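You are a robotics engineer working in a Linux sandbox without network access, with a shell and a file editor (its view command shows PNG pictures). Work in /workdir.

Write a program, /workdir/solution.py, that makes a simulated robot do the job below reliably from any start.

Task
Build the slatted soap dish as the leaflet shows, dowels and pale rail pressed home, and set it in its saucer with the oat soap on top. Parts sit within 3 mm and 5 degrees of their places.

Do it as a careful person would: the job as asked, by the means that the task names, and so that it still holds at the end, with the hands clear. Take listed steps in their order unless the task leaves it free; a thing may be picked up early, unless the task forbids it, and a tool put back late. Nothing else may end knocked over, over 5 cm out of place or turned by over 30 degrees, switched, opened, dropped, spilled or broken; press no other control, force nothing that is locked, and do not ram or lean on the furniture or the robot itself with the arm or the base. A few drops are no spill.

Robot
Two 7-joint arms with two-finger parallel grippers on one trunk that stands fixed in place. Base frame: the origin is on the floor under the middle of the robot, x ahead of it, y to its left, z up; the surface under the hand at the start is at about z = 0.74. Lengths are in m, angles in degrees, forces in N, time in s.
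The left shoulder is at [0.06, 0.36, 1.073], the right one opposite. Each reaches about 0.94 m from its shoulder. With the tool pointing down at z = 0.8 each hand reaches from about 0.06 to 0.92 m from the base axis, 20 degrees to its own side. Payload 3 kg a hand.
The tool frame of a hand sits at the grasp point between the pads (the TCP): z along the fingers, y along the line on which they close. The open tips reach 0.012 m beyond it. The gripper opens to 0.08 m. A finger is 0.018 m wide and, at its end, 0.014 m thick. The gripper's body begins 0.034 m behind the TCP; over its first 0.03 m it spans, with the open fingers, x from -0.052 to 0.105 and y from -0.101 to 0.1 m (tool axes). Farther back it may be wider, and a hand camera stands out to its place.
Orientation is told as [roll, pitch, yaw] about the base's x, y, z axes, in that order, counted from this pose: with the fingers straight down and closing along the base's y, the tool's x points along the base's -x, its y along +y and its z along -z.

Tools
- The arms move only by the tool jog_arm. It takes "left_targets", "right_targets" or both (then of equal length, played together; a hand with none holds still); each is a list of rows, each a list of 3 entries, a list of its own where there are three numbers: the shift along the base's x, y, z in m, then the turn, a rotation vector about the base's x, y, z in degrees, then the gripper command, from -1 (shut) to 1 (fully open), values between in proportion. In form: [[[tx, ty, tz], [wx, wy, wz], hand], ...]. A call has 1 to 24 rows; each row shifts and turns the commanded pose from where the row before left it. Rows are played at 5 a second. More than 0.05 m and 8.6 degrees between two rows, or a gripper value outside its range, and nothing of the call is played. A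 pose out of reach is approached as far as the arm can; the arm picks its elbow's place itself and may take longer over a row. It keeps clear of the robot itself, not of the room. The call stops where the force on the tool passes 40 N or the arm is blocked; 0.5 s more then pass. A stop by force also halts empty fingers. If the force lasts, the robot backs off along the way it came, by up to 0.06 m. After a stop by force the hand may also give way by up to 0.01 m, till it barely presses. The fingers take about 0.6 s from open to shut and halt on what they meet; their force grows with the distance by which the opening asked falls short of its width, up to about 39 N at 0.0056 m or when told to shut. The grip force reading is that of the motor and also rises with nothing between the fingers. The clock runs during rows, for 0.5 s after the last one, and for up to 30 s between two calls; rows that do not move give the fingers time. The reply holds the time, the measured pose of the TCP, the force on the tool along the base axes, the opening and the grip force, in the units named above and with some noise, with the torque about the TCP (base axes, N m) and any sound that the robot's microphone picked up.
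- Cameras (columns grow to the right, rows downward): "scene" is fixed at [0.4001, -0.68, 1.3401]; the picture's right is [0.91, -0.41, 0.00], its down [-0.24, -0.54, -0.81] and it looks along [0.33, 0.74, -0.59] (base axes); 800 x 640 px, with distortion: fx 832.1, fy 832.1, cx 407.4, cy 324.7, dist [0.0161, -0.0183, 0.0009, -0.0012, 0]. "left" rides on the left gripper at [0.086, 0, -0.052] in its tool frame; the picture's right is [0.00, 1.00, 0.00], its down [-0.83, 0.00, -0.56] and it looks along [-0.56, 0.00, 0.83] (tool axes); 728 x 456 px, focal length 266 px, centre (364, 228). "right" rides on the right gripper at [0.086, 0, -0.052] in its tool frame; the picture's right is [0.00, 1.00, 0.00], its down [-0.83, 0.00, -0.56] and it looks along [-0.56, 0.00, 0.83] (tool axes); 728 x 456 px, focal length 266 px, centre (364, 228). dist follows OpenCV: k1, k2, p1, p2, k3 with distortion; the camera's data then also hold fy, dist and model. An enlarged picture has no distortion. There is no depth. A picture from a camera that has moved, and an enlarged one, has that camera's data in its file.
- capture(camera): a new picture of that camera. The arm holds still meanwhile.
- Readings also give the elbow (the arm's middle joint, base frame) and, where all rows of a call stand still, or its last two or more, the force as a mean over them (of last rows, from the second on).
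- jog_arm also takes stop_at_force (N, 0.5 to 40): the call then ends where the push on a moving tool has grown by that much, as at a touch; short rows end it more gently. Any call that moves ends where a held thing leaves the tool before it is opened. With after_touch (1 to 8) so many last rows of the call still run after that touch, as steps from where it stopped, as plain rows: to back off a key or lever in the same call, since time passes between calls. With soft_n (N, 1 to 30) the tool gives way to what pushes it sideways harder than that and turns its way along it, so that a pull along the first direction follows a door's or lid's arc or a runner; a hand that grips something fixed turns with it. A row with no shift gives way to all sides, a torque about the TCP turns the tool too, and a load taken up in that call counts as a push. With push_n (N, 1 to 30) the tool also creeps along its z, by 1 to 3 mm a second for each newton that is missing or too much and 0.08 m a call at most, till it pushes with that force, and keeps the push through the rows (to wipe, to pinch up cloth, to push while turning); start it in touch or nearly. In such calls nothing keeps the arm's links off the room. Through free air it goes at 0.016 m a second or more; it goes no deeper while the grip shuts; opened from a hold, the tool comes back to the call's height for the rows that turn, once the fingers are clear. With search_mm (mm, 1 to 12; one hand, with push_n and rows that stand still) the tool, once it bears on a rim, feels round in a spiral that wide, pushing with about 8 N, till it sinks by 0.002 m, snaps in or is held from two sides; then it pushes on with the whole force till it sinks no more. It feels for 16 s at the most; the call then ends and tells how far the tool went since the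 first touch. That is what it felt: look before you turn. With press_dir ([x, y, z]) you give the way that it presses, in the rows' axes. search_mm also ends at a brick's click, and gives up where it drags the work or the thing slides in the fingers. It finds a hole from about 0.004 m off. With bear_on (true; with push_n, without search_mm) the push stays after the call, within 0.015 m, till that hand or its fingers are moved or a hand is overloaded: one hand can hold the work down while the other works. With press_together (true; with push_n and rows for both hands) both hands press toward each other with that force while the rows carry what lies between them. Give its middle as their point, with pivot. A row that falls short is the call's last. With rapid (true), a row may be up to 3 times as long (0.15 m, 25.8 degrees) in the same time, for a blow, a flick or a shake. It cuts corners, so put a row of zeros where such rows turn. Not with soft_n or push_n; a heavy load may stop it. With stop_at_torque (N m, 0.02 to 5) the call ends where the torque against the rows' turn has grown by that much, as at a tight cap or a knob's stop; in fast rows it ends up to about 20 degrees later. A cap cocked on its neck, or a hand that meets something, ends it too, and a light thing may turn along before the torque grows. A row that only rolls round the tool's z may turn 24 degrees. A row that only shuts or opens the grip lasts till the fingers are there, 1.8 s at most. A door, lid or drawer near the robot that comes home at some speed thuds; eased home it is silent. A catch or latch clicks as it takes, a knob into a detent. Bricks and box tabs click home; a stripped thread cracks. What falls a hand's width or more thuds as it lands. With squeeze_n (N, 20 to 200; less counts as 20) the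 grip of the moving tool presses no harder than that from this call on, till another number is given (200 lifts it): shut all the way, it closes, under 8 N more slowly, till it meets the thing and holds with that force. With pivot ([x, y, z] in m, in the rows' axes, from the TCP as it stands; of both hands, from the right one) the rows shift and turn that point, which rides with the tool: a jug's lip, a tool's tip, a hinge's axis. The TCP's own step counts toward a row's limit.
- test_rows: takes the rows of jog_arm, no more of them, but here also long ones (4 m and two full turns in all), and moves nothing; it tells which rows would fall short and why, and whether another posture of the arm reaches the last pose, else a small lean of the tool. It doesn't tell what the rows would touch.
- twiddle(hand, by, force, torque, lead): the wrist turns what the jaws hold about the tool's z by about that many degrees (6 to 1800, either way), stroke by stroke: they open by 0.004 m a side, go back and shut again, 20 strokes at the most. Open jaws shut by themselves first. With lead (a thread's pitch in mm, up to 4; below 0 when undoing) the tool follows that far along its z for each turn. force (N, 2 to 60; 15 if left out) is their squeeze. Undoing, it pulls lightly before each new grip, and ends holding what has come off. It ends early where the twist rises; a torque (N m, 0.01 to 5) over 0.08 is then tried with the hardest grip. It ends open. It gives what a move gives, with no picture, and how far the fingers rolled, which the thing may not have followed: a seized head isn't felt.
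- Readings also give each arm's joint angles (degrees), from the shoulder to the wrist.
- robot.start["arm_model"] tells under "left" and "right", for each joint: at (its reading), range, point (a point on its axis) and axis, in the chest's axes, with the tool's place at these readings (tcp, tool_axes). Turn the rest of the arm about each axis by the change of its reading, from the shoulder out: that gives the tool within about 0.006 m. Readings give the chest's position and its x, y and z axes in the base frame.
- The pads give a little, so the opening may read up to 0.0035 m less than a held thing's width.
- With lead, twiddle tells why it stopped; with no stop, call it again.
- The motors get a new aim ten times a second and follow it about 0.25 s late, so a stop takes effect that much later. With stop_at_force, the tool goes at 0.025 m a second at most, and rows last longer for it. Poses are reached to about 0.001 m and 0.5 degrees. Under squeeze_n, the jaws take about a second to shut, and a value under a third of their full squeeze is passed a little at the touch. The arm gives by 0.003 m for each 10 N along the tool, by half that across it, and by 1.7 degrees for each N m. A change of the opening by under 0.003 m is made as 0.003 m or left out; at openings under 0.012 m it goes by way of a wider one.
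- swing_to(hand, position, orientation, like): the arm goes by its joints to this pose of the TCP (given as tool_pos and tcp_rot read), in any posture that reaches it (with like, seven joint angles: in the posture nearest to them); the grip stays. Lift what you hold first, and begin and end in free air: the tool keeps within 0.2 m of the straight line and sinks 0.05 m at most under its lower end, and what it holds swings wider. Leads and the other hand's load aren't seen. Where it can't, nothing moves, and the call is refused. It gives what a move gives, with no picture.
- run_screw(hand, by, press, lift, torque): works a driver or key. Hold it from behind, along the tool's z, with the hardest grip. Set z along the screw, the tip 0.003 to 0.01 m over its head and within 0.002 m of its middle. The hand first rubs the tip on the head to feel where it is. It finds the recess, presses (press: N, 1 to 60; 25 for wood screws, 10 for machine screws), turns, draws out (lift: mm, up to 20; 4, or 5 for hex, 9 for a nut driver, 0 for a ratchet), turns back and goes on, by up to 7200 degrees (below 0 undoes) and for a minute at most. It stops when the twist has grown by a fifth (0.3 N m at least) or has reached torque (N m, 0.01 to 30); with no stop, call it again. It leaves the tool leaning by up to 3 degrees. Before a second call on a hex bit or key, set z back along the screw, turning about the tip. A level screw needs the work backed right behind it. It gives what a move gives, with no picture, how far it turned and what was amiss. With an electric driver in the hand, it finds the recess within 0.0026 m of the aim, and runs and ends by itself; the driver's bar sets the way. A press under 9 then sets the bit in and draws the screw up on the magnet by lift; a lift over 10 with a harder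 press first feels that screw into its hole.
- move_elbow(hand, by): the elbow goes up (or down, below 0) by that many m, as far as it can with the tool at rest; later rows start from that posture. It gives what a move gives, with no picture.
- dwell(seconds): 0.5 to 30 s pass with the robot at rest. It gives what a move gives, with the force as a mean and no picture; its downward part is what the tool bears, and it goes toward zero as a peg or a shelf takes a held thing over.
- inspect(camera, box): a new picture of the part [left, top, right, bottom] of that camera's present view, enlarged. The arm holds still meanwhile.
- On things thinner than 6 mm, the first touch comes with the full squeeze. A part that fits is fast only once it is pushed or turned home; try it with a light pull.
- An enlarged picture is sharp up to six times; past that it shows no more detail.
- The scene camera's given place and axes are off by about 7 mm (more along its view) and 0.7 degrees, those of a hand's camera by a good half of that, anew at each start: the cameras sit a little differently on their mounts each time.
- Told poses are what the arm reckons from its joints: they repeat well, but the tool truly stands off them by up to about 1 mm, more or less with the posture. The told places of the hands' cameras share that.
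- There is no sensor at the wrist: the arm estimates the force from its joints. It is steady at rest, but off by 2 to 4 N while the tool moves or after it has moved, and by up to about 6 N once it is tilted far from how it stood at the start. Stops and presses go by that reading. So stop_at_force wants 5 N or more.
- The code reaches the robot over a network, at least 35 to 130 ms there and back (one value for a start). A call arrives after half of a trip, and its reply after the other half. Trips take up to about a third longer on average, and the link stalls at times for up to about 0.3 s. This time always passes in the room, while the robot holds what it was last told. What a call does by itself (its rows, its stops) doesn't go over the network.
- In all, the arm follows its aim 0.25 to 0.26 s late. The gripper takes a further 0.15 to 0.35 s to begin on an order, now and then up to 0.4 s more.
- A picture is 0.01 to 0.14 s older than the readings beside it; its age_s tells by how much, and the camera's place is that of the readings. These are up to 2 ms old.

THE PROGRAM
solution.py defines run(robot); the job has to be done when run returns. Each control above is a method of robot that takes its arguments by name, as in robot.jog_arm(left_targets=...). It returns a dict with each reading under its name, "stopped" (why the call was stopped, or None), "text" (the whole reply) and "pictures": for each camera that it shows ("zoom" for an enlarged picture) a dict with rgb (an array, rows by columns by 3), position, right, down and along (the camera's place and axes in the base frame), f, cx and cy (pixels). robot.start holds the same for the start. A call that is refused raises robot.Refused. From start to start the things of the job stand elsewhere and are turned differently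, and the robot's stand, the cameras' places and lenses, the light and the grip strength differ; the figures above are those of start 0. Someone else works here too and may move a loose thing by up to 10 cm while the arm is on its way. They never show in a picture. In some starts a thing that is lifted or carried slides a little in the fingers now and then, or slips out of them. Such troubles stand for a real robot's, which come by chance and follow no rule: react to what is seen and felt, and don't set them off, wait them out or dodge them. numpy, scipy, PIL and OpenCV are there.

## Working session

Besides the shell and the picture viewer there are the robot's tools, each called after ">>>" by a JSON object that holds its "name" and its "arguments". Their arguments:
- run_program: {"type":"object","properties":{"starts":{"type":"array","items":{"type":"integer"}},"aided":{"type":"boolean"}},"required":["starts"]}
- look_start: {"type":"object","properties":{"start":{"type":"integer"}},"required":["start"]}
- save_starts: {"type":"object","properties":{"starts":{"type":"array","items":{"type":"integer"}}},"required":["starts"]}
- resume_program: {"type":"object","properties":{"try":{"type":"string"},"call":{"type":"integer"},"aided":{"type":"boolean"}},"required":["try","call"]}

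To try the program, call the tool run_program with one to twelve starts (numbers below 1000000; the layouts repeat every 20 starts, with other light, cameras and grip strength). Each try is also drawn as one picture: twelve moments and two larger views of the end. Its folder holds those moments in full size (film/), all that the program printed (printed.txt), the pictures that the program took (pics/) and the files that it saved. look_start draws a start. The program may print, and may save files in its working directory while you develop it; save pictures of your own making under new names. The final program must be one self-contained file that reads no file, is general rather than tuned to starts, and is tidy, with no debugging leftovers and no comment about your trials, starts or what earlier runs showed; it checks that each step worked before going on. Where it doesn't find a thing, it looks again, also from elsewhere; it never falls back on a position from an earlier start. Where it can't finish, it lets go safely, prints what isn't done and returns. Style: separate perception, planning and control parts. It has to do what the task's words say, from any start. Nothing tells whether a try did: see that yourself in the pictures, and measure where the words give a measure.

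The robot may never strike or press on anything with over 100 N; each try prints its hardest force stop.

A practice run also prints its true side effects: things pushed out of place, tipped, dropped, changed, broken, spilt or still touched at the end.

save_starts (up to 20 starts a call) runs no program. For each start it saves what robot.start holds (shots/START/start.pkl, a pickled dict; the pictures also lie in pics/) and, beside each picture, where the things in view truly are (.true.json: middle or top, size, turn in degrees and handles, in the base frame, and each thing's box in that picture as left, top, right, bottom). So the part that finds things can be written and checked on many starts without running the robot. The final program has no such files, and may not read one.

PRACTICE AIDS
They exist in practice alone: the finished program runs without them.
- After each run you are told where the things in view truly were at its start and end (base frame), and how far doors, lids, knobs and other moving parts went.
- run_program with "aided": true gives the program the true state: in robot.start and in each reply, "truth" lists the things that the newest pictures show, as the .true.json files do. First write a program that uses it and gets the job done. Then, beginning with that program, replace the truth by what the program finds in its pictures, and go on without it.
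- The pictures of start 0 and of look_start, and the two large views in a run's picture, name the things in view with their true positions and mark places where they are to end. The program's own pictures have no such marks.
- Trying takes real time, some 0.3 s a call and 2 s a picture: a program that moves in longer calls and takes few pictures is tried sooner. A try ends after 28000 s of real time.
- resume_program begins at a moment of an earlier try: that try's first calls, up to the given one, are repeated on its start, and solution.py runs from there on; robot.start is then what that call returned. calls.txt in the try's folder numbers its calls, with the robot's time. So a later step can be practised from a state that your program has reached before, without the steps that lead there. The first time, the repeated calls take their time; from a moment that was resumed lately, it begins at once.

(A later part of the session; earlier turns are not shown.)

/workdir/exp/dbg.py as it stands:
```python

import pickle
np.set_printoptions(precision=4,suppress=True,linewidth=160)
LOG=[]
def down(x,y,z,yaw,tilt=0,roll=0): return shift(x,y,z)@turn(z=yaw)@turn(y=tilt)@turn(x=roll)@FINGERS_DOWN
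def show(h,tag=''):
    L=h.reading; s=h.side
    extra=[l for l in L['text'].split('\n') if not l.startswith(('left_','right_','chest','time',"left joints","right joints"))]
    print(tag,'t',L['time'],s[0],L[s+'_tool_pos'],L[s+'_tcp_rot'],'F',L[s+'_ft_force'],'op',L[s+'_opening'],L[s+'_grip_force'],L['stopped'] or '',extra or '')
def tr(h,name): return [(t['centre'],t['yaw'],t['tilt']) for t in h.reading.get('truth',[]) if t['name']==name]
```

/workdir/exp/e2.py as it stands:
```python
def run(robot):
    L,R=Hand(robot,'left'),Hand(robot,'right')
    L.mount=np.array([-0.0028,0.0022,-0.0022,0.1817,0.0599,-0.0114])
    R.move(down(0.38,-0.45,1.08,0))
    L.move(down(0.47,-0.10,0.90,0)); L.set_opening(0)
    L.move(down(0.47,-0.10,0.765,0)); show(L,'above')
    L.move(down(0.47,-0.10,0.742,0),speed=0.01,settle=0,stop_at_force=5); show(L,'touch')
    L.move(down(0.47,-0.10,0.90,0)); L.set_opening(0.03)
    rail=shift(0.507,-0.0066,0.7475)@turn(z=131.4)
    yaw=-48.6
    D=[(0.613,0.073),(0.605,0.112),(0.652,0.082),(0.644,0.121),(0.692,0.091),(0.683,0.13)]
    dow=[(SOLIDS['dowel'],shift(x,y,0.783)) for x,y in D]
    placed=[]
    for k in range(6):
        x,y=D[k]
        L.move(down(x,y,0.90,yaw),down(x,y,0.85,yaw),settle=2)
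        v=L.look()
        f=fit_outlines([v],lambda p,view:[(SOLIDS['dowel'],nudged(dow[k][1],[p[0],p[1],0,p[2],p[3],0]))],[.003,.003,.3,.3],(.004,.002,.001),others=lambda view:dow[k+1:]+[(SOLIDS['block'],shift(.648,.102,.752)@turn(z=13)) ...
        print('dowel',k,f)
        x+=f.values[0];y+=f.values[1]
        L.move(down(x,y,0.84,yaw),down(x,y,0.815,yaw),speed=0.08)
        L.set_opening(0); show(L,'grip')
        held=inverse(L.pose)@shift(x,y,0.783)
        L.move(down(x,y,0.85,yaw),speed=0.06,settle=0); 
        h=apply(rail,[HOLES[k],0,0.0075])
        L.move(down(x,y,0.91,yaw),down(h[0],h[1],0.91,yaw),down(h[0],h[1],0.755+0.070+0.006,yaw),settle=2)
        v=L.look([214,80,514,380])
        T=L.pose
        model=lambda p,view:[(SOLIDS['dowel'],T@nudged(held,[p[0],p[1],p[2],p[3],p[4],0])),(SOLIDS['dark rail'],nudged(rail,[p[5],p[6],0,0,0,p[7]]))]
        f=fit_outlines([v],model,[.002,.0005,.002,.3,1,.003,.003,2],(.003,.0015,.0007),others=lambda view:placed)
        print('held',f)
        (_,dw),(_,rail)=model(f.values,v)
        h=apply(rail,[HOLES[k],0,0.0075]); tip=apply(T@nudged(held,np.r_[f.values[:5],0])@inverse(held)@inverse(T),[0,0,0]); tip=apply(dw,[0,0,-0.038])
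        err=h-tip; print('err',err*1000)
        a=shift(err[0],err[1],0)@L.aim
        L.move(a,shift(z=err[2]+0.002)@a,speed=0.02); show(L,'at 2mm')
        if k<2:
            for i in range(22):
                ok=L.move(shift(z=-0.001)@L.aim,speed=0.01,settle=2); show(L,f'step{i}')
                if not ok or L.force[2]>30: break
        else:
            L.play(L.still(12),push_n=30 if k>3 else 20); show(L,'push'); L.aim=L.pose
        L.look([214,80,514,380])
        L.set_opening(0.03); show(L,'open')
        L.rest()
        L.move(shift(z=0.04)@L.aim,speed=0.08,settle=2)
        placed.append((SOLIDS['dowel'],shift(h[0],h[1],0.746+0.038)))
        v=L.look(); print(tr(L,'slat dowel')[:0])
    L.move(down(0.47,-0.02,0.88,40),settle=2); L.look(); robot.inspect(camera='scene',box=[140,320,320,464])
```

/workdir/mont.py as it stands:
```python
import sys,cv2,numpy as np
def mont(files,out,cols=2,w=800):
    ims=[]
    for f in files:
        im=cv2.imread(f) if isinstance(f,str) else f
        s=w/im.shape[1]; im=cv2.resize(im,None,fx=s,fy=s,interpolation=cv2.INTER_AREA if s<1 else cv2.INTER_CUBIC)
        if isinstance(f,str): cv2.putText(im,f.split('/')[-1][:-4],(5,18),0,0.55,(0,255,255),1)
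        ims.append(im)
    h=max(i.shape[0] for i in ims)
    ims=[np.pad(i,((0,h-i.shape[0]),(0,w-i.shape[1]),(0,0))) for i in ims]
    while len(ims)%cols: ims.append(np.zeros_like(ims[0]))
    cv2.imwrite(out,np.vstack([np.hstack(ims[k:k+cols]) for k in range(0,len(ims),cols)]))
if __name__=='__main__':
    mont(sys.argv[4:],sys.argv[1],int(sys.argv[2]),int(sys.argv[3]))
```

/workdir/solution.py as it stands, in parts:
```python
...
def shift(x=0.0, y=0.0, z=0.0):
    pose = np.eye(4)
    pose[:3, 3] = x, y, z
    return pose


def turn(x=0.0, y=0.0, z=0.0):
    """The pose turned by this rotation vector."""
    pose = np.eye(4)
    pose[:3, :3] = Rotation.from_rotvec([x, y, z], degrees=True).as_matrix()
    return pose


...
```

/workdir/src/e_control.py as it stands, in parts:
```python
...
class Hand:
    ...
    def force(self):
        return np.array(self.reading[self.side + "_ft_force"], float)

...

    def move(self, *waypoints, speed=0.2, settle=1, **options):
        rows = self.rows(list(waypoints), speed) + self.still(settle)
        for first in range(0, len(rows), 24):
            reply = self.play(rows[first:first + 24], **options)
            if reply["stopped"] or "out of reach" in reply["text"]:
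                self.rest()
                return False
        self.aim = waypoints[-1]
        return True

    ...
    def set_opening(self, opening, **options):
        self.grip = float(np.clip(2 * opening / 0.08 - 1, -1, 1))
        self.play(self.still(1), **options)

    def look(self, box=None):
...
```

>>> {"name": "run_program", "arguments": {"starts": [0]}}

```text
start 0: the program ran to its end; ended at 195 s after 137 calls; force stops 0; side effects: none; picture: runs/005_start0/film.png
truly, at the start (base frame, m): drip saucer middle [0.709, -0.082, 0.746], turned -97.0 degrees; dark rail middle [0.507, -0.008, 0.747], turned 131.0 degrees; oat soap middle [0.706, -0.255, 0.753], turned 127.0 degrees; slat dowel middle [0.605, 0.112, 0.783], turned 103.0 degrees; slat dowel middle [0.613, 0.073, 0.783], turned 103.0 degrees; slat dowel middle [0.644, 0.121, 0.783], turned 103.0 degrees; slat dowel middle [0.652, 0.082, 0.783], turned 103.0 degrees; slat dowel middle [0.683, 0.13, 0.783], turned 103.0 degrees; slat dowel middle [0.692, 0.091, 0.783], turned 103.0 degrees; pale rail middle [0.571, -0.235, 0.747], turned 12.0 degrees; dowel block middle [0.648, 0.102, 0.752], turned -77.0 degrees; rose lip balm middle [0.555, -0.482, 0.776], turned -125.0 degrees; honey lip balm middle [0.605, -0.482, 0.776], turned -25.0 degrees; mint lip balm middle [0.555, -0.528, 0.776], turned -75.0 degrees; honey lip balm middle [0.655, -0.482, 0.776], turned -100.0 degrees; mint lip balm middle [0.605, -0.528, 0.776], turned -150.0 degrees
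truly, at the end (base frame, m): drip saucer middle [0.709, -0.082, 0.746], turned -97.0 degrees; dark rail middle [0.517, -0.071, 0.747], turned 131.0 degrees; oat soap middle [0.706, -0.255, 0.753], turned 127.0 degrees; slat dowel middle [0.526, -0.029, 0.778], turned 98.0 degrees; slat dowel middle [0.539, -0.044, 0.778], turned 99.0 degrees; slat dowel middle [0.501, 0.0, 0.778], turned 102.0 degrees; slat dowel middle [0.513, -0.015, 0.778], turned 100.0 degrees; slat dowel middle [0.475, 0.029, 0.778], turned 102.0 degrees; slat dowel middle [0.487, 0.014, 0.778], turned 99.0 degrees; pale rail middle [0.571, -0.235, 0.747], turned 12.0 degrees; dowel block middle [0.648, 0.102, 0.752], turned -77.0 degrees; rose lip balm middle [0.555, -0.482, 0.776], turned -125.0 degrees; mint lip balm middle [0.555, -0.528, 0.776], turned -75.0 degrees; honey lip balm middle [0.605, -0.482, 0.776], turned -25.0 degrees; mint lip balm middle [0.605, -0.528, 0.776], turned -150.0 degrees; pouring block middle [0.605, -0.505, 0.75], turned -90.0 degrees
7.6 l [0.5143, -0.0159, 0.8044] [0.0, 0.1, -48.7] F [0.2, -0.8, 0.2] op 0.0297 0.0  
[]
dowel 3 Fit(values=array([-0.    ,  0.0008,  0.0166, -0.0092]), spreads=array([0.0002, 0.0002, 0.244 , 0.239 ]), support=array([0.9882]), seen=array([0.6071]))
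grip t 136.3 l [0.6429, 0.1231, 0.8063] [0.0, -0.2, -48.4] F [1.4, -0.8, 1.5] op 0.0098 39.4  
held Fit(values=array([-0.0001,  0.0005, -0.0001, -0.1145, -0.026 ,  0.    ,  0.    ,  0.    ]), spreads=array([0.0011, 0.0001, 0.0014, 0.215 , 0.9451, 0.003 , 0.003 , 2.    ]), support=array([1., 0.]), seen=array([0.3643, 0.7357]))
err [ 0.3637 -0.2167 -5.9974]
at 2mm t 142.5 l [0.4993, 0.0011, 0.8183] [0.0, -0.2, -48.4] F [0.5, 1.0, 0.1] op 0.0098 39.2  
push t 145.5 l [0.5002, 0.0012, 0.8011] [0.1, -0.4, -48.4] F [-2.9, 1.4, 20.3] op 0.0098 39.3  
open t 147.4 l [0.5003, 0.0014, 0.801] [-0.1, -0.2, -48.4] F [0.2, -1.8, 0.6] op 0.03 0.1  
[]
dowel 4 Fit(values=array([-0.0001,  0.0003,  0.0685, -0.0498]), spreads=array([0.0002, 0.0002, 0.2462, 0.2389]), support=array([0.9894]), seen=array([0.6714]))
grip t 156.2 l [0.691, 0.0912, 0.8069] [-0.1, -0.2, -48.4] F [0.8, -0.4, 1.2] op 0.0098 39.1  
held Fit(values=array([ 0.0001, -0.0005,  0.0002,  0.0315,  0.1189,  0.    ,  0.    ,  0.    ]), spreads=array([0.001 , 0.0001, 0.0014, 0.2156, 0.9442, 0.003 , 0.003 , 2.    ]), support=array([1., 0.]), seen=array([0.3643, 0.6429]))
err [ 0.3169  0.0994 -6.1834]
at 2mm t 162.6 l [0.4866, 0.015, 0.8184] [-0.1, 0.0, -48.8] F [0.8, 0.2, 2.7] op 0.0098 38.8  
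push t 165.7 l [0.489, 0.0133, 0.8012] [0.1, -0.5, -48.8] F [-3.3, 1.7, 30.8] op 0.0098 39.0  
open t 167.5 l [0.4889, 0.0133, 0.801] [0.0, -0.4, -48.8] F [-1.0, 0.9, 0.2] op 0.0297 0.0  
[]
dowel 5 Fit(values=array([ 0.    ,  0.0003,  0.1039, -0.0782]), spreads=array([0.0002, 0.0002, 0.2442, 0.2358]), support=array([1.]), seen=array([0.6786]))
grip t 176.6 l [0.6806, 0.1326, 0.8019] [0.1, 0.3, -48.5] F [-1.2, -1.1, 1.8] op 0.0098 39.5  
held Fit(values=array([-0.0001, -0.0001,  0.0003, -0.0895,  0.0661,  0.    ,  0.    ,  0.    ]), spreads=array([0.0011, 0.0001, 0.0014, 0.1939, 0.9389, 0.003 , 0.003 , 2.    ]), support=array([1., 0.]), seen=array([0.35  , 0.5571]))
err [ 0.6203  0.1044 -4.8888]
at 2mm t 182.9 l [0.4721, 0.0316, 0.8146] [0.1, 0.3, -48.5] F [-1.6, -0.6, 1.8] op 0.0098 39.1  
push t 186.0 l [0.4742, 0.0305, 0.7965] [0.2, -0.2, -48.5] F [-2.8, 3.4, 26.7] op 0.0098 39.2  
open t 187.8 l [0.4741, 0.0303, 0.7963] [0.2, -0.2, -48.5] F [-1.2, 0.2, -1.1] op 0.03 0.1  
[]
```

```bash
cd /workdir; d=$(ls -d runs/* | tail -1); cut -c1-330 $d/printed.txt | head -90; python3 mont.py v/a.png 3 500 $(ls $d/pics/*.png | sed -n '4,7p;24,29p')
```

```text
above t 9.0 l [0.4697, -0.1002, 0.7646] [0.0, 0.0, 0.1] F [-1.3, -0.2, 1.0] op 0.0 30.4  
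touch t 12.6 l [0.4692, -0.0997, 0.7526] [0.0, 0.0, 0.1] F [0.3, -0.3, 1.2] op 0.0 29.7  
dowel 0 Fit(values=array([ 0.0007,  0.001 ,  0.0624, -0.0708]), spreads=array([0.0002, 0.0002, 0.2432, 0.2364]), support=array([1.]), seen=array([0.6714]))
grip t 21.7 l [0.6138, 0.0737, 0.8142] [0.1, 0.2, -48.9] F [-0.5, -1.4, 2.9] op 0.0098 39.0  
held Fit(values=array([ 0.    , -0.0001, -0.0002, -0.0786, -0.0587,  0.    ,  0.    ,  0.    ]), spreads=array([0.0008, 0.0001, 0.0006, 0.11  , 0.6262, 0.003 , 0.003 , 2.    ]), support=array([1., 0.]), seen=array([0.7357, 0.5429]))
err [ 0.0151  0.7544 -6.6045]
at 2mm t 27.7 l [0.5399, -0.0428, 0.8266] [0.0, 0.1, -48.8] F [-1.1, -0.4, 3.0] op 0.0098 38.9  
step0 t 29.1 l [0.54, -0.0425, 0.8257] [0.0, 0.1, -48.8] F [-2.2, -0.5, 2.2] op 0.0098 39.1  
step1 t 30.5 l [0.54, -0.0426, 0.8245] [0.0, 0.1, -48.8] F [-1.6, 0.8, 2.4] op 0.0098 38.7  
step2 t 31.9 l [0.54, -0.0429, 0.8236] [0.0, 0.1, -48.8] F [-1.4, 0.4, 2.9] op 0.0098 38.7  
step3 t 33.4 l [0.54, -0.0429, 0.8227] [0.0, 0.1, -48.8] F [-1.8, -0.2, 2.0] op 0.0098 38.9  
step4 t 34.8 l [0.5401, -0.0428, 0.8216] [0.0, 0.1, -48.8] F [-1.9, -0.9, 2.2] op 0.0098 38.6  
step5 t 36.2 l [0.5399, -0.0428, 0.821] [0.0, 0.1, -48.8] F [-1.2, -1.4, 3.2] op 0.0098 39.9  
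step6 t 37.6 l [0.54, -0.0427, 0.8186] [0.0, 0.1, -48.8] F [-0.6, -1.2, 1.8] op 0.0098 38.9  
step7 t 39.0 l [0.54, -0.0428, 0.8187] [0.0, 0.1, -48.8] F [-0.7, -1.1, 1.8] op 0.0098 38.9  
step8 t 40.4 l [0.54, -0.0428, 0.8178] [0.0, 0.1, -48.8] F [-0.6, -0.9, 1.6] op 0.0098 38.6  
step9 t 41.8 l [0.54, -0.0427, 0.8166] [0.0, 0.1, -48.8] F [0.4, -0.7, 1.2] op 0.0098 39.1  
step10 t 43.2 l [0.5399, -0.0427, 0.8156] [0.0, 0.1, -48.8] F [0.7, -0.7, 1.7] op 0.0098 39.2  
step11 t 44.6 l [0.54, -0.0427, 0.815] [0.0, 0.1, -48.8] F [0.1, -0.4, 1.2] op 0.0098 39.1  
step12 t 46.0 l [0.54, -0.0428, 0.8138] [0.0, 0.1, -48.8] F [-0.7, -0.8, 1.7] op 0.0098 38.9  
step13 t 47.5 l [0.5401, -0.0426, 0.8128] [0.0, 0.1, -48.8] F [-0.4, -0.9, 1.2] op 0.0098 38.6  
step14 t 48.9 l [0.5403, -0.0427, 0.8116] [0.0, 0.1, -48.8] F [-0.5, -0.6, 1.6] op 0.0098 38.7  
step15 t 50.3 l [0.5401, -0.0427, 0.8106] [0.0, 0.1, -48.8] F [-1.4, -0.7, 1.8] op 0.0098 39.1  
step16 t 51.7 l [0.54, -0.0428, 0.8096] [0.0, 0.1, -48.8] F [-0.1, -0.8, 1.6] op 0.0098 38.7  
step17 t 53.1 l [0.5398, -0.0437, 0.8095] [0.0, 0.0, -48.8] F [1.1, -0.6, 3.1] op 0.0098 39.1  
step18 t 54.5 l [0.5399, -0.0438, 0.8095] [0.0, 0.1, -48.8] F [0.3, -0.1, 5.5] op 0.0098 39.1  
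step19 t 55.9 l [0.5398, -0.0435, 0.8095] [-0.1, -0.2, -48.8] F [0.9, -1.1, 7.8] op 0.0098 39.5  
step20 t 57.3 l [0.54, -0.0439, 0.8095] [0.0, 0.1, -48.8] F [-1.1, 1.4, 9.3] op 0.0098 39.0  
step21 t 58.7 l [0.54, -0.0437, 0.8095] [0.0, -0.1, -48.8] F [-0.5, -0.1, 10.7] op 0.0098 38.7  
open t 60.5 l [0.5398, -0.0435, 0.8094] [0.0, 0.2, -48.8] F [0.3, -0.2, 0.9] op 0.0297 0.0  
[]
dowel 1 Fit(values=array([0.0002, 0.0005, 0.0075, 0.0353]), spreads=array([0.0002, 0.0002, 0.2489, 0.244 ]), support=array([0.9634]), seen=array([0.5857]))
grip t 69.0 l [0.6052, 0.1134, 0.8099] [0.0, 0.2, -48.8] F [0.2, -0.4, 2.0] op 0.0098 38.6  
held Fit(values=array([ 0.0004,  0.0007, -0.0003,  0.049 ,  0.1615,  0.    ,  0.    ,  0.    ]), spreads=array([0.0008, 0.0001, 0.0005, 0.089 , 0.724 , 0.003 , 0.003 , 2.    ]), support=array([1., 0.]), seen=array([0.4857, 0.6571]))
err [ 0.2107 -0.5419 -6.0448]
at 2mm t 75.2 l [0.5258, -0.0279, 0.8217] [0.0, 0.0, -48.7] F [-1.2, -1.1, 1.2] op 0.0098 39.1  
step0 t 76.6 l [0.5257, -0.0278, 0.8206] [0.0, 0.0, -48.7] F [-0.7, -1.1, 2.2] op 0.0098 39.5  
step1 t 78.0 l [0.5257, -0.0278, 0.8197] [0.0, 0.0, -48.7] F [-1.2, -1.3, 2.6] op 0.0098 39.0  
step2 t 79.4 l [0.5257, -0.0279, 0.8188] [0.0, 0.0, -48.7] F [-0.8, -1.6, 2.6] op 0.0098 38.9  
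step3 t 80.8 l [0.5258, -0.0282, 0.8178] [0.0, 0.0, -48.7] F [-1.0, -0.9, 2.6] op 0.0098 39.2  
step4 t 82.2 l [0.5257, -0.0279, 0.8169] [0.0, 0.0, -48.7] F [-0.7, -0.9, 3.2] op 0.0098 39.1  
step5 t 83.7 l [0.5257, -0.0279, 0.8159] [0.0, 0.0, -48.7] F [0.1, -1.3, 3.6] op 0.0098 39.3  
step6 t 85.1 l [0.5258, -0.0281, 0.8149] [0.0, 0.0, -48.7] F [0.0, -0.8, 3.0] op 0.0098 38.7  
step7 t 86.5 l [0.526, -0.028, 0.8139] [0.0, 0.0, -48.7] F [-0.4, -0.7, 2.1] op 0.0098 39.2  
step8 t 87.9 l [0.5261, -0.0281, 0.8129] [0.0, 0.0, -48.7] F [0.0, -0.5, 3.1] op 0.0098 38.9  
step9 t 89.3 l [0.5259, -0.0279, 0.8116] [0.0, 0.0, -48.7] F [-0.6, 0.3, 1.9] op 0.0098 39.5  
step10 t 90.7 l [0.5258, -0.028, 0.8107] [0.0, 0.0, -48.7] F [-1.1, 0.5, 2.1] op 0.0098 39.3  
step11 t 92.1 l [0.5257, -0.0281, 0.8096] [0.0, 0.0, -48.7] F [-0.5, 0.2, 1.4] op 0.0098 39.4  
step12 t 93.5 l [0.5261, -0.0281, 0.8086] [0.0, 0.0, -48.7] F [-1.2, -0.3, 1.8] op 0.0098 39.5  
step13 t 94.9 l [0.5261, -0.0281, 0.8074] [0.0, 0.0, -48.7] F [0.6, -1.0, 1.8] op 0.0098 38.7  
step14 t 96.4 l [0.526, -0.0282, 0.8066] [0.0, 0.0, -48.7] F [0.7, -0.6, 1.8] op 0.0098 38.9  
step15 t 97.8 l [0.5259, -0.0282, 0.8055] [0.0, 0.0, -48.7] F [0.0, 0.2, 1.5] op 0.0098 39.4  
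step16 t 99.2 l [0.5259, -0.0282, 0.8046] [0.0, 0.0, -48.7] F [-0.3, 0.3, 1.6] op 0.0098 38.7  
step17 t 100.6 l [0.5259, -0.0283, 0.8046] [0.0, 0.0, -48.7] F [-0.5, 0.3, 4.1] op 0.0098 38.9  
step18 t 102.0 l [0.526, -0.0284, 0.8046] [0.0, 0.0, -48.7] F [-1.1, 0.9, 6.2] op 0.0098 38.8  
step19 t 103.4 l [0.5262, -0.0285, 0.8046] [0.0, 0.0, -48.7] F [-1.6, 1.5, 8.4] op 0.0098 38.9  
step20 t 104.8 l [0.5264, -0.0287, 0.8046] [0.0, 0.0, -48.7] F [-2.0, 1.8, 10.4] op 0.0098 38.5  
step21 t 106.2 l [0.5265, -0.0287, 0.8047] [0.1, -0.1, -48.7] F [-1.3, 1.5, 11.7] op 0.0098 39.0  
open t 108.0 l [0.5263, -0.0285, 0.8048] [0.0, 0.0, -48.7] F [-0.6, -0.9, 0.7] op 0.0297 0.1  
[]
dowel 2 Fit(values=array([ 0.0007,  0.0006,  0.0788, -0.0561]), spreads=array([0.0002, 0.0002, 0.2437, 0.238 ]), support=array([0.9894]), seen=array([0.6714]))
grip t 116.5 l [0.6527, 0.0831, 0.8096] [0.0, 0.0, -48.7] F [-0.5, -0.6, 1.6] op 0.0098 38.9  
held Fit(values=array([ 0.0002,  0.0004, -0.0002, -0.1347,  0.1043, -0.0004, -0.0003, -0.1122]), spreads=array([0.0009, 0.0001, 0.0007, 0.1472, 0.7628, 0.003 , 0.003 , 1.998 ]), support=array([1., 0.]), seen=array([0.4429, 0.8071]))
err [-0.3572 -1.0023 -5.9691]
at 2mm t 122.7 l [0.5125, -0.0144, 0.8218] [0.0, 0.0, -48.7] F [0.0, -0.7, 2.5] op 0.0098 39.3  
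push t 125.7 l [0.5142, -0.0158, 0.8045] [0.1, 0.1, -48.8] F [-3.6, 2.8, 20.3] op 0.0098 38.7  
open t 127.6 l [0.5143, -0.0159, 0.8044] [0.0, 0.1, -48.7] F [0.2, -0.8, 0.2] op 0.0297 0.0  
[]
dowel 3 Fit(values=array([-0.    ,  0.0008,  0.0166, -0.0092]), spreads=array([0.0002, 0.0002, 0.244 , 0.239 ]), support=array([0.9882]), seen=array([0.6071]))
grip t 136.3 l [0.6429, 0.1231, 0.8063] [0.0, -0.2, -48.4] F [1.4, -0.8, 1.5] op 0.0098 39.4  
held Fit(values=array([-0.0001,  0.0005, -0.0001, -0.1145, -0.026 ,  0.    ,  0.    ,  0.    ]), spreads=array([0.0011, 0.0001, 0.0014, 0.215 , 0.9451, 0.003 , 0.003 , 2.    ]), support=array([1., 0.]), seen=array([0.3643, 0.7357]))
err [ 0.3637 -0.2167 -5.9974]
at 2mm t 142.5 l [0.4993, 0.0011, 0.8183] [0.0, -0.2, -48.4] F [0.5, 1.0, 0.1] op 0.0098 39.2  
push t 145.5 l [0.5002, 0.0012, 0.8011] [0.1, -0.4, -48.4] F [-2.9, 1.4, 20.3] op 0.0098 39.3  
open t 147.4 l [0.5003, 0.0014, 0.801] [-0.1, -0.2, -48.4] F [0.2, -1.8, 0.6] op 0.03 0.1  
[]
dowel 4 Fit(values=array([-0.0001,  0.0003,  0.0685, -0.0498]), spreads=array([0.0002, 0.0002, 0.2462, 0.2389]), support=array([0.9894]), seen=array([0.6714]))
grip t 156.2 l [0.691, 0.0912, 0.8069] [-0.1, -0.2, -48.4] F [0.8, -0.4, 1.2] op 0.0098 39.1  
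held Fit(values=array([ 0.0001, -0.0005,  0.0002,  0.0315,  0.1189,  0.    ,  0.    ,  0.    ]), spreads=array([0.001 , 0.0001, 0.0014, 0.2156, 0.9442, 0.003 , 0.003 , 2.    ]), support=array([1., 0.]), seen=array([0.3643, 0.6429]))
err [ 0.3169  0.0994 -6.1834]
at 2mm t 162.6 l [0.4866, 0.015, 0.8184] [-0.1, 0.0, -48.8] F [0.8, 0.2, 2.7] op 0.0098 38.8  
push t 165.7 l [0.489, 0.0133, 0.8012] [0.1, -0.5, -48.8] F [-3.3, 1.7, 30.8] op 0.0098 39.0  
open t 167.5 l [0.4889, 0.0133, 0.801] [0.0, -0.4, -48.8] F [-1.0, 0.9, 0.2] op 0.0297 0.0  
[]
dowel 5 Fit(values=array([ 0.    ,  0.0003,  0.1039, -0.0782]), spreads=array([0.0002, 0.0002, 0.2442, 0.2358]), support=array([1.]), seen=array([0.6786]))
grip t 176.6 l [0.6806, 0.1326, 0.8019] [0.1, 0.3, -48.5] F [-1.2, -1.1, 1.8] op 0.0098 39.5  
held Fit(values=array([-0.0001, -0.0001,  0.0003, -0.0895,  0.0661,  0.    ,  0.    ,  0.    ]), spreads=array([0.0011, 0.0001, 0.0014, 0.1939, 0.9389, 0.003 , 0.003 , 2.    ]), support=array([1., 0.]), seen=array([0.35  , 0.5571]))
err [ 0.6203  0.1044 -4.8888]
at 2mm t 182.9 l [0.4721, 0.0316, 0.8146] [0.1, 0.3, -48.5] F [-1.6, -0.6, 1.8] op 0.0098 39.1  
push t 186.0 l [0.4742, 0.0305, 0.7965] [0.2, -0.2, -48.5] F [-2.8, 3.4, 26.7] op 0.0098 39.2  
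```

View /workdir/v/a.png

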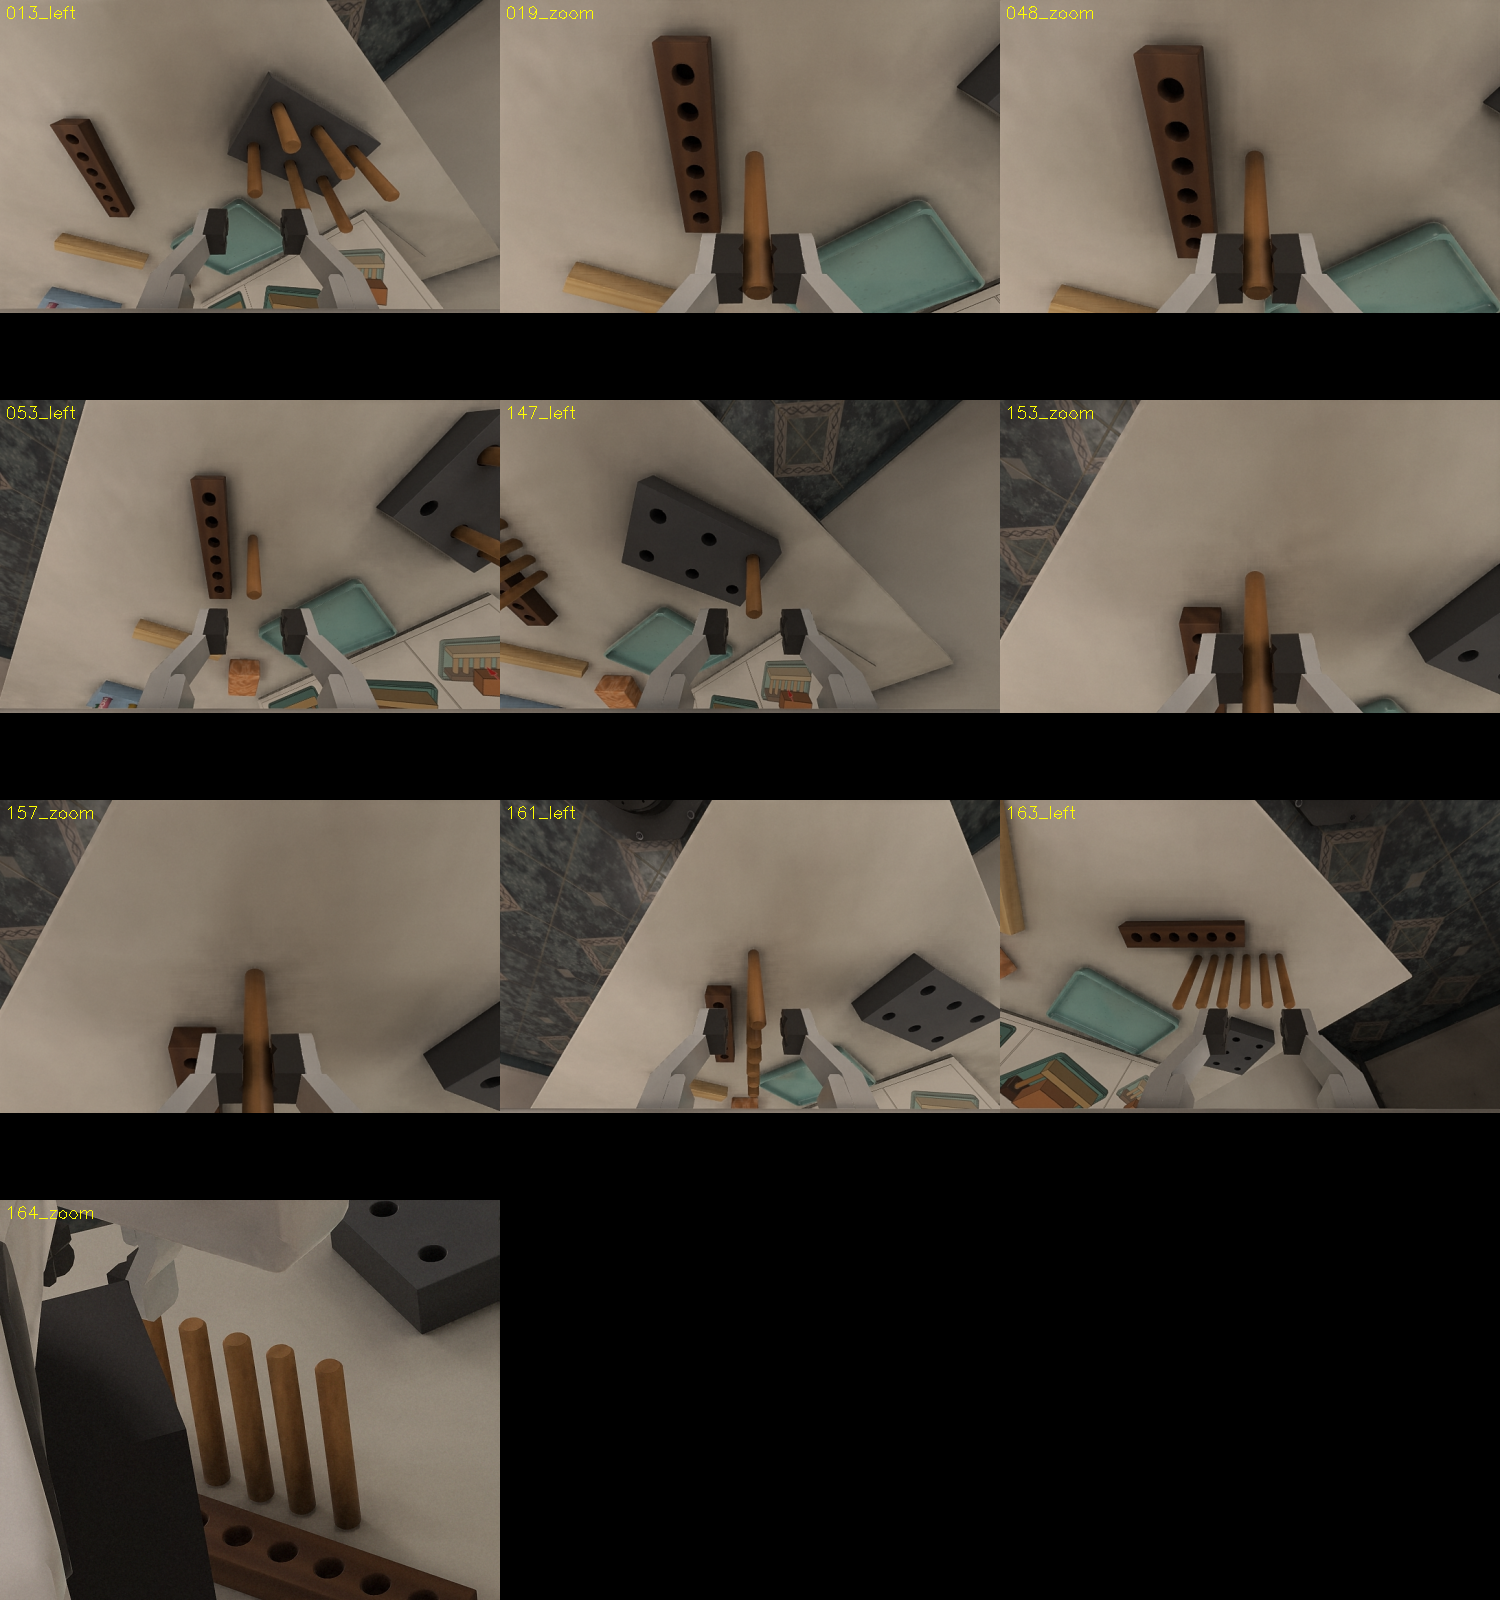

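```bash
cd /workdir; python3 - <<'E'
s=open('src/e_control.py').read()
s=s.replace("def move(self, *waypoints, speed=0.2, settle=1, **options):","def move(self, *waypoints, speed=0.2, settle=1, loaded=False, **options):")
s=s.replace("        self.aim = waypoints[-1]\n","        self.aim = waypoints[-1] if loaded or not settle else self.pose\n")
open('src/e_control.py','w').write(s)
s=open('exp/e2.py').read()
s=s.replace("""    L.move(down(0.47,-0.10,0.90,0)); L.set_opening(0)
    L.move(down(0.47,-0.10,0.765,0)); show(L,'above')
    L.move(down(0.47,-0.10,0.742,0),speed=0.01,settle=0,stop_at_force=5); show(L,'touch')
""","")
s=s.replace("        v=L.look()\n        f=","        v=L.look()\n        if k==0:\n            c,yw,_=tr(L,'dark rail')[0]; print(c,yw); rail=shift(c[0],c[1],.7475)@turn(z=yw)\n        f=")
s=s.replace("range(22)","range(26)").replace("speed=0.01,settle=2); show(L,f'step{i}')","speed=0.01,settle=2,loaded=True); print(i,L.reading['left_tool_pos'][2],L.force[2],end=' | ')")
s=s.replace("        L.look([214,80,514,380])\n","        show(L,'pressed')\n")
s=s.replace("v=L.look([214,80,514,380])","v=L.look([150,110,578,378])")
s=s.replace("v=L.look(); print(tr(L,'slat dowel')[:0])","pass")
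s=s.replace("0.746+0.038","0.746+0.038")
s=s.replace("L.move(down(0.47,-0.02,0.88,40),settle=2); L.look(); robot.inspect(camera='scene',box=[140,320,320,464])","L.move(down(0.517,-0.071,0.89,-48)); L.move(down(0.517-0.03,-0.071-0.025,0.86,40),settle=2); L.look([150,110,578,378]); print(tr(L,'slat dowel'))")
open('exp/e2.py','w').write(s)
s=open('exp/dbg.py').read()
s=s.replace("def tr(h,name): return [(t['centre'],t['yaw'],t['tilt']) for t in h.reading.get('truth',[]) if t['name']==name]","def tr(h,name): return [(t['centre'],t['yaw'],t['tilt']) for t in h.robot.dwell(seconds=0.5).get('truth',[]) if t['name']==name]")
open('exp/dbg.py','w').write(s)
E
cat src/*.py exp/dbg.py exp/e2.py > solution.py
```

```text
(no output)
```

>>> {"name": "run_program", "arguments": {"starts": [0], "aided": true}}

```text
start 0: the program ran to its end; ended at 199 s after 129 calls; force stops 0; side effects: none; picture: runs/006_start0/film.png
truly, at the start (base frame, m): drip saucer middle [0.709, -0.082, 0.746], turned -97.0 degrees; dark rail middle [0.507, -0.008, 0.747], turned 131.0 degrees; oat soap middle [0.706, -0.255, 0.753], turned 127.0 degrees; slat dowel middle [0.605, 0.112, 0.783], turned 103.0 degrees; slat dowel middle [0.613, 0.073, 0.783], turned 103.0 degrees; slat dowel middle [0.644, 0.121, 0.783], turned 103.0 degrees; slat dowel middle [0.652, 0.082, 0.783], turned 103.0 degrees; slat dowel middle [0.683, 0.13, 0.783], turned 103.0 degrees; slat dowel middle [0.692, 0.091, 0.783], turned 103.0 degrees; pale rail middle [0.571, -0.235, 0.747], turned 12.0 degrees; dowel block middle [0.648, 0.102, 0.752], turned -77.0 degrees; rose lip balm middle [0.555, -0.482, 0.776], turned -125.0 degrees; honey lip balm middle [0.605, -0.482, 0.776],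 turned -25.0 degrees; mint lip balm middle [0.555, -0.528, 0.776], turned -75.0 degrees; honey lip balm middle [0.655, -0.482, 0.776], turned -100.0 degrees; mint lip balm middle [0.605, -0.528, 0.776], turned -150.0 degrees
truly, at the end (base frame, m): drip saucer middle [0.709, -0.082, 0.746], turned -97.0 degrees; dark rail middle [0.509, -0.009, 0.747], turned 132.0 degrees; oat soap middle [0.706, -0.255, 0.753], turned 127.0 degrees; slat dowel middle [0.53, -0.032, 0.784], turned 102.0 degrees; slat dowel middle [0.542, -0.046, 0.784], turned 102.0 degrees; slat dowel middle [0.503, -0.002, 0.788], turned 102.0 degrees; slat dowel middle [0.516, -0.016, 0.784], turned 102.0 degrees; slat dowel middle [0.477, 0.027, 0.784], turned 101.0 degrees; slat dowel middle [0.49, 0.012, 0.784], turned 103.0 degrees; pale rail middle [0.571, -0.235, 0.747], turned 12.0 degrees; dowel block middle [0.648, 0.102, 0.752], turned -77.0 degrees; rose lip balm middle [0.555, -0.482, 0.776], turned -125.0 degrees; mint lip balm middle [0.555, -0.528, 0.776], turned -75.0 degrees; honey lip balm middle [0.605, -0.482, 0.776], turned -25.0 degrees; mint lip balm middle [0.605, -0.528, 0.776], turned -150.0 degrees; pouring block middle [0.605, -0.505, 0.75], turned -90.0 degrees
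0.8571]))
err [ 1.6861 -1.5537 -6.0984]
at 2mm t 144.9 l [0.5032, -0.0006, 0.8264] [-0.1, -0.1, -48.8] F [1.3, 0.7, 0.9] op 0.009 38.6  
push t 148.0 l [0.5041, -0.0022, 0.8203] [0.0, -0.3, -48.7] F [-1.2, 0.4, 20.1] op 0.009 39.2  
pressed t 148.0 l [0.5041, -0.0022, 0.8203] [0.0, -0.3, -48.7] F [-1.2, 0.4, 20.1] op 0.009 39.2  
open t 149.7 l [0.5039, -0.0022, 0.8201] [-0.1, 0.0, -48.7] F [-0.1, 0.0, 0.4] op 0.0302 0.0  
dowel 4 Fit(values=array([-0.0001,  0.0005,  0.0934, -0.0928]), spreads=array([0.0002, 0.0002, 0.2454, 0.2372]), support=array([0.9894]), seen=array([0.6714]))
grip t 158.5 l [0.6917, 0.0913, 0.8151] [-0.4, 0.1, -48.8] F [-0.9, 0.8, 1.3] op 0.0095 38.8  
held Fit(values=array([ 0.0005, -0.0002, -0.0006,  0.1918, -0.0147, -0.0002, -0.0003, -0.0501]), spreads=array([0.0009, 0.0001, 0.0008, 0.1807, 0.7224, 0.0001, 0.0001, 0.0851]), support=array([1., 1.]), seen=array([0.4143, 0.7429]))
err [-0.0792 -1.542  -5.9999]
at 2mm t 164.9 l [0.489, 0.014, 0.8268] [0.2, 0.1, -48.4] F [-0.3, 0.2, 1.5] op 0.0092 39.2  
push t 167.9 l [0.4901, 0.0128, 0.8163] [0.3, -0.2, -48.3] F [-3.5, 3.0, 29.5] op 0.0092 39.1  ['heard: snap']
pressed t 167.9 l [0.4901, 0.0128, 0.8163] [0.3, -0.2, -48.3] F [-3.5, 3.0, 29.5] op 0.0092 39.1  ['heard: snap']
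open t 169.7 l [0.4899, 0.0126, 0.8162] [0.3, -0.2, -48.3] F [0.8, 1.0, 0.7] op 0.0302 0.1  
dowel 5 Fit(values=array([-0.0001,  0.0005,  0.0713, -0.0786]), spreads=array([0.0002, 0.0002, 0.2455, 0.2362]), support=array([1.]), seen=array([0.6714]))
grip t 178.5 l [0.6826, 0.1304, 0.8146] [0.1, 0.2, -48.6] F [-1.5, -0.4, 1.5] op 0.0098 38.7  
held Fit(values=array([ 0.    ,  0.0001, -0.0005, -0.0935,  0.1253, -0.0001, -0.0002, -0.0503]), spreads=array([0.001 , 0.0001, 0.0014, 0.1895, 0.9377, 0.0001, 0.0001, 0.1132]), support=array([1., 1.]), seen=array([0.3857, 0.6571]))
err [-0.2597  0.4569 -7.0387]
at 2mm t 184.9 l [0.4754, 0.0296, 0.8253] [-0.3, -0.1, -48.7] F [1.3, 0.1, 0.1] op 0.0098 38.9  
push t 187.9 l [0.4775, 0.0278, 0.8151] [-0.1, -0.5, -48.8] F [-2.3, 3.2, 30.7] op 0.0098 38.6  ['heard: snap']
pressed t 187.9 l [0.4775, 0.0278, 0.8151] [-0.1, -0.5, -48.8] F [-2.3, 3.2, 30.7] op 0.0098 38.6  ['heard: snap']
open t 189.6 l [0.4776, 0.0276, 0.8151] [-0.1, -0.6, -48.8] F [1.9, 0.5, 0.4] op 0.03 0.1  
[([0.53, -0.032, 0.784], 102.0, 3), ([0.542, -0.046, 0.784], 102.0, 1), ([0.503, -0.002, 0.788], 102.0, 2), ([0.516, -0.016, 0.784], 102.0, 1), ([0.477, 0.027, 0.784], 101.0, 1), ([0.49, 0.012, 0.784], 103.0, 2)]
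```

```bash
cd /workdir; d=$(ls -d runs/* | tail -1); echo $d; grep -v -E "^(dowel|grip)" $d/printed.txt | cut -c1-700 | head -22; python3 mont.py v/a.png 2 700 $(ls $d/pics/*zoom.png | sed -n '1p;3p;6p;7p')
```

```text
runs/006_start0
[0.507, -0.008, 0.747] 131.0
held Fit(values=array([ 0.0003, -0.0004, -0.0006, -0.0813,  0.1859,  0.0001,  0.0014,  0.3616]), spreads=array([0.0007, 0.0001, 0.0006, 0.111 , 0.5995, 0.0001, 0.0002, 0.1411]), support=array([1., 1.]), seen=array([0.7214, 0.4714]))
err [ 1.0876  0.8437 -5.7387]
at 2mm t 20.0 l [0.54, -0.0438, 0.8271] [-0.2, 0.1, -48.6] F [-1.5, 0.2, 0.6] op 0.0095 39.2  
0 0.8261 0.2 | 1 0.8249 0.1 | 2 0.8244 1.5 | 3 0.8239 3.2 | 4 0.8231 4.6 | 5 0.8228 5.9 | 6 0.8224 7.3 | 7 0.8223 8.2 | 8 0.8218 9.1 | 9 0.8211 11.8 | 10 0.8211 12.3 | 11 0.8208 13.7 | 12 0.8201 15.8 | 13 0.8201 16.7 | 14 0.8194 17.8 | 15 0.8186 17.9 | 16 0.8172 17.3 | 17 0.8162 17.1 | 18 0.8162 17.7 | 19 0.8162 19.8 | 20 0.8162 21.8 | 21 0.8162 23.4 | 22 0.8162 25.4 | 23 0.8162 27.2 | 24 0.8163 29.1 | 25 0.8163 30.6 | pressed t 56.9 l [0.5419, -0.0455, 0.8163] [0.0, -0.3, -48.6] F [-4.5, 1.8, 30.6] op 0.0092 39.2  
open t 58.6 l [0.5418, -0.0454, 0.8162] [0.0, -0.3, -48.6] F [0.4, 0.2, 0.2] op 0.0302 0.0  
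held Fit(values=array([ 0.0011,  0.0002, -0.0006,  0.1205,  0.1504,  0.0007, -0.0003,  0.0659]), spreads=array([0.0009, 0.0001, 0.0007, 0.1284, 0.7124, 0.0002, 0.0002, 0.0933]), support=array([0.988, 1.   ]), seen=array([0.5929, 0.5786]))
err [ 2.034  -1.3945 -6.1111]
at 2mm t 73.3 l [0.528, -0.0295, 0.8267] [0.1, 0.2, -48.6] F [-1.4, -0.5, 1.7] op 0.009 39.1  
0 0.8259 2.1 | 1 0.8249 2.5 | 2 0.8245 3.8 | 3 0.8237 5.0 | 4 0.8234 5.5 | 5 0.8233 6.1 | 6 0.8225 8.0 | 7 0.8221 9.1 | 8 0.8222 9.5 | 9 0.8217 12.2 | 10 0.8211 13.9 | 11 0.821 14.6 | 12 0.8206 15.5 | 13 0.8202 17.2 | 14 0.8202 18.0 | 15 0.8198 20.1 | 16 0.8179 18.6 | 17 0.8165 17.8 | 18 0.8162 20.0 | 19 0.8162 20.5 | 20 0.8162 22.5 | 21 0.8162 24.7 | 22 0.8162 26.7 | 23 0.8162 28.6 | 24 0.8162 30.3 | pressed t 108.6 l [0.5306, -0.0325, 0.8162] [0.2, -0.1, -48.7] F [-4.3, 3.4, 30.3] op 0.0092 39.2  
open t 110.7 l [0.5302, -0.0326, 0.8162] [0.2, -0.2, -48.7] F [0.0, -0.1, 0.8] op 0.0302 0.1  
held Fit(values=array([ 0.0006,  0.0002, -0.0004, -0.0475,  0.1677,  0.0001,  0.0001,  0.1171]), spreads=array([0.0009, 0.0001, 0.0008, 0.1817, 0.7335, 0.0002, 0.0003, 0.0783]), support=array([1., 1.]), seen=array([0.4071, 0.6214]))
err [-0.1118 -0.3941 -5.9133]
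at 2mm t 125.2 l [0.5151, -0.014, 0.8269] [0.0, -0.2, -48.3] F [-0.5, -0.4, 0.5] op 0.009 39.2  
push t 128.2 l [0.5159, -0.0154, 0.8162] [0.0, -0.5, -48.3] F [-2.2, 1.6, 18.9] op 0.009 39.0  ['heard: snap']
pressed t 128.2 l [0.5159, -0.0154, 0.8162] [0.0, -0.5, -48.3] F [-2.2, 1.6, 18.9] op 0.009 39.0  ['heard: snap']
open t 129.9 l [0.516, -0.0155, 0.8161] [0.0, -0.6, -48.3] F [-0.9, 0.1, 0.8] op 0.0302 0.1  
held Fit(values=array([ 0.0013,  0.0008, -0.0005,  0.0261, -0.007 ,  0.0008,  0.0001,  0.2767]), spreads=array([0.001 , 0.0001, 0.0014, 0.1789, 0.9339, 0.0001, 0.0001, 0.0691]), support=array([1., 1.]), seen=array([0.4   , 0.8571]))
err [ 1.6861 -1.5537 -6.0984]
at 2mm t 144.9 l [0.5032, -0.0006, 0.8264] [-0.1, -0.1, -48.8] F [1.3, 0.7, 0.9] op 0.009 38.6  
push t 148.0 l [0.5041, -0.0022, 0.8203] [0.0, -0.3, -48.7] F [-1.2, 0.4, 20.1] op 0.009 39.2  
pressed t 148.0 l [0.5041, -0.0022, 0.8203] [0.0, -0.3, -48.7] F [-1.2, 0.4, 20.1] op 0.009 39.2  
```

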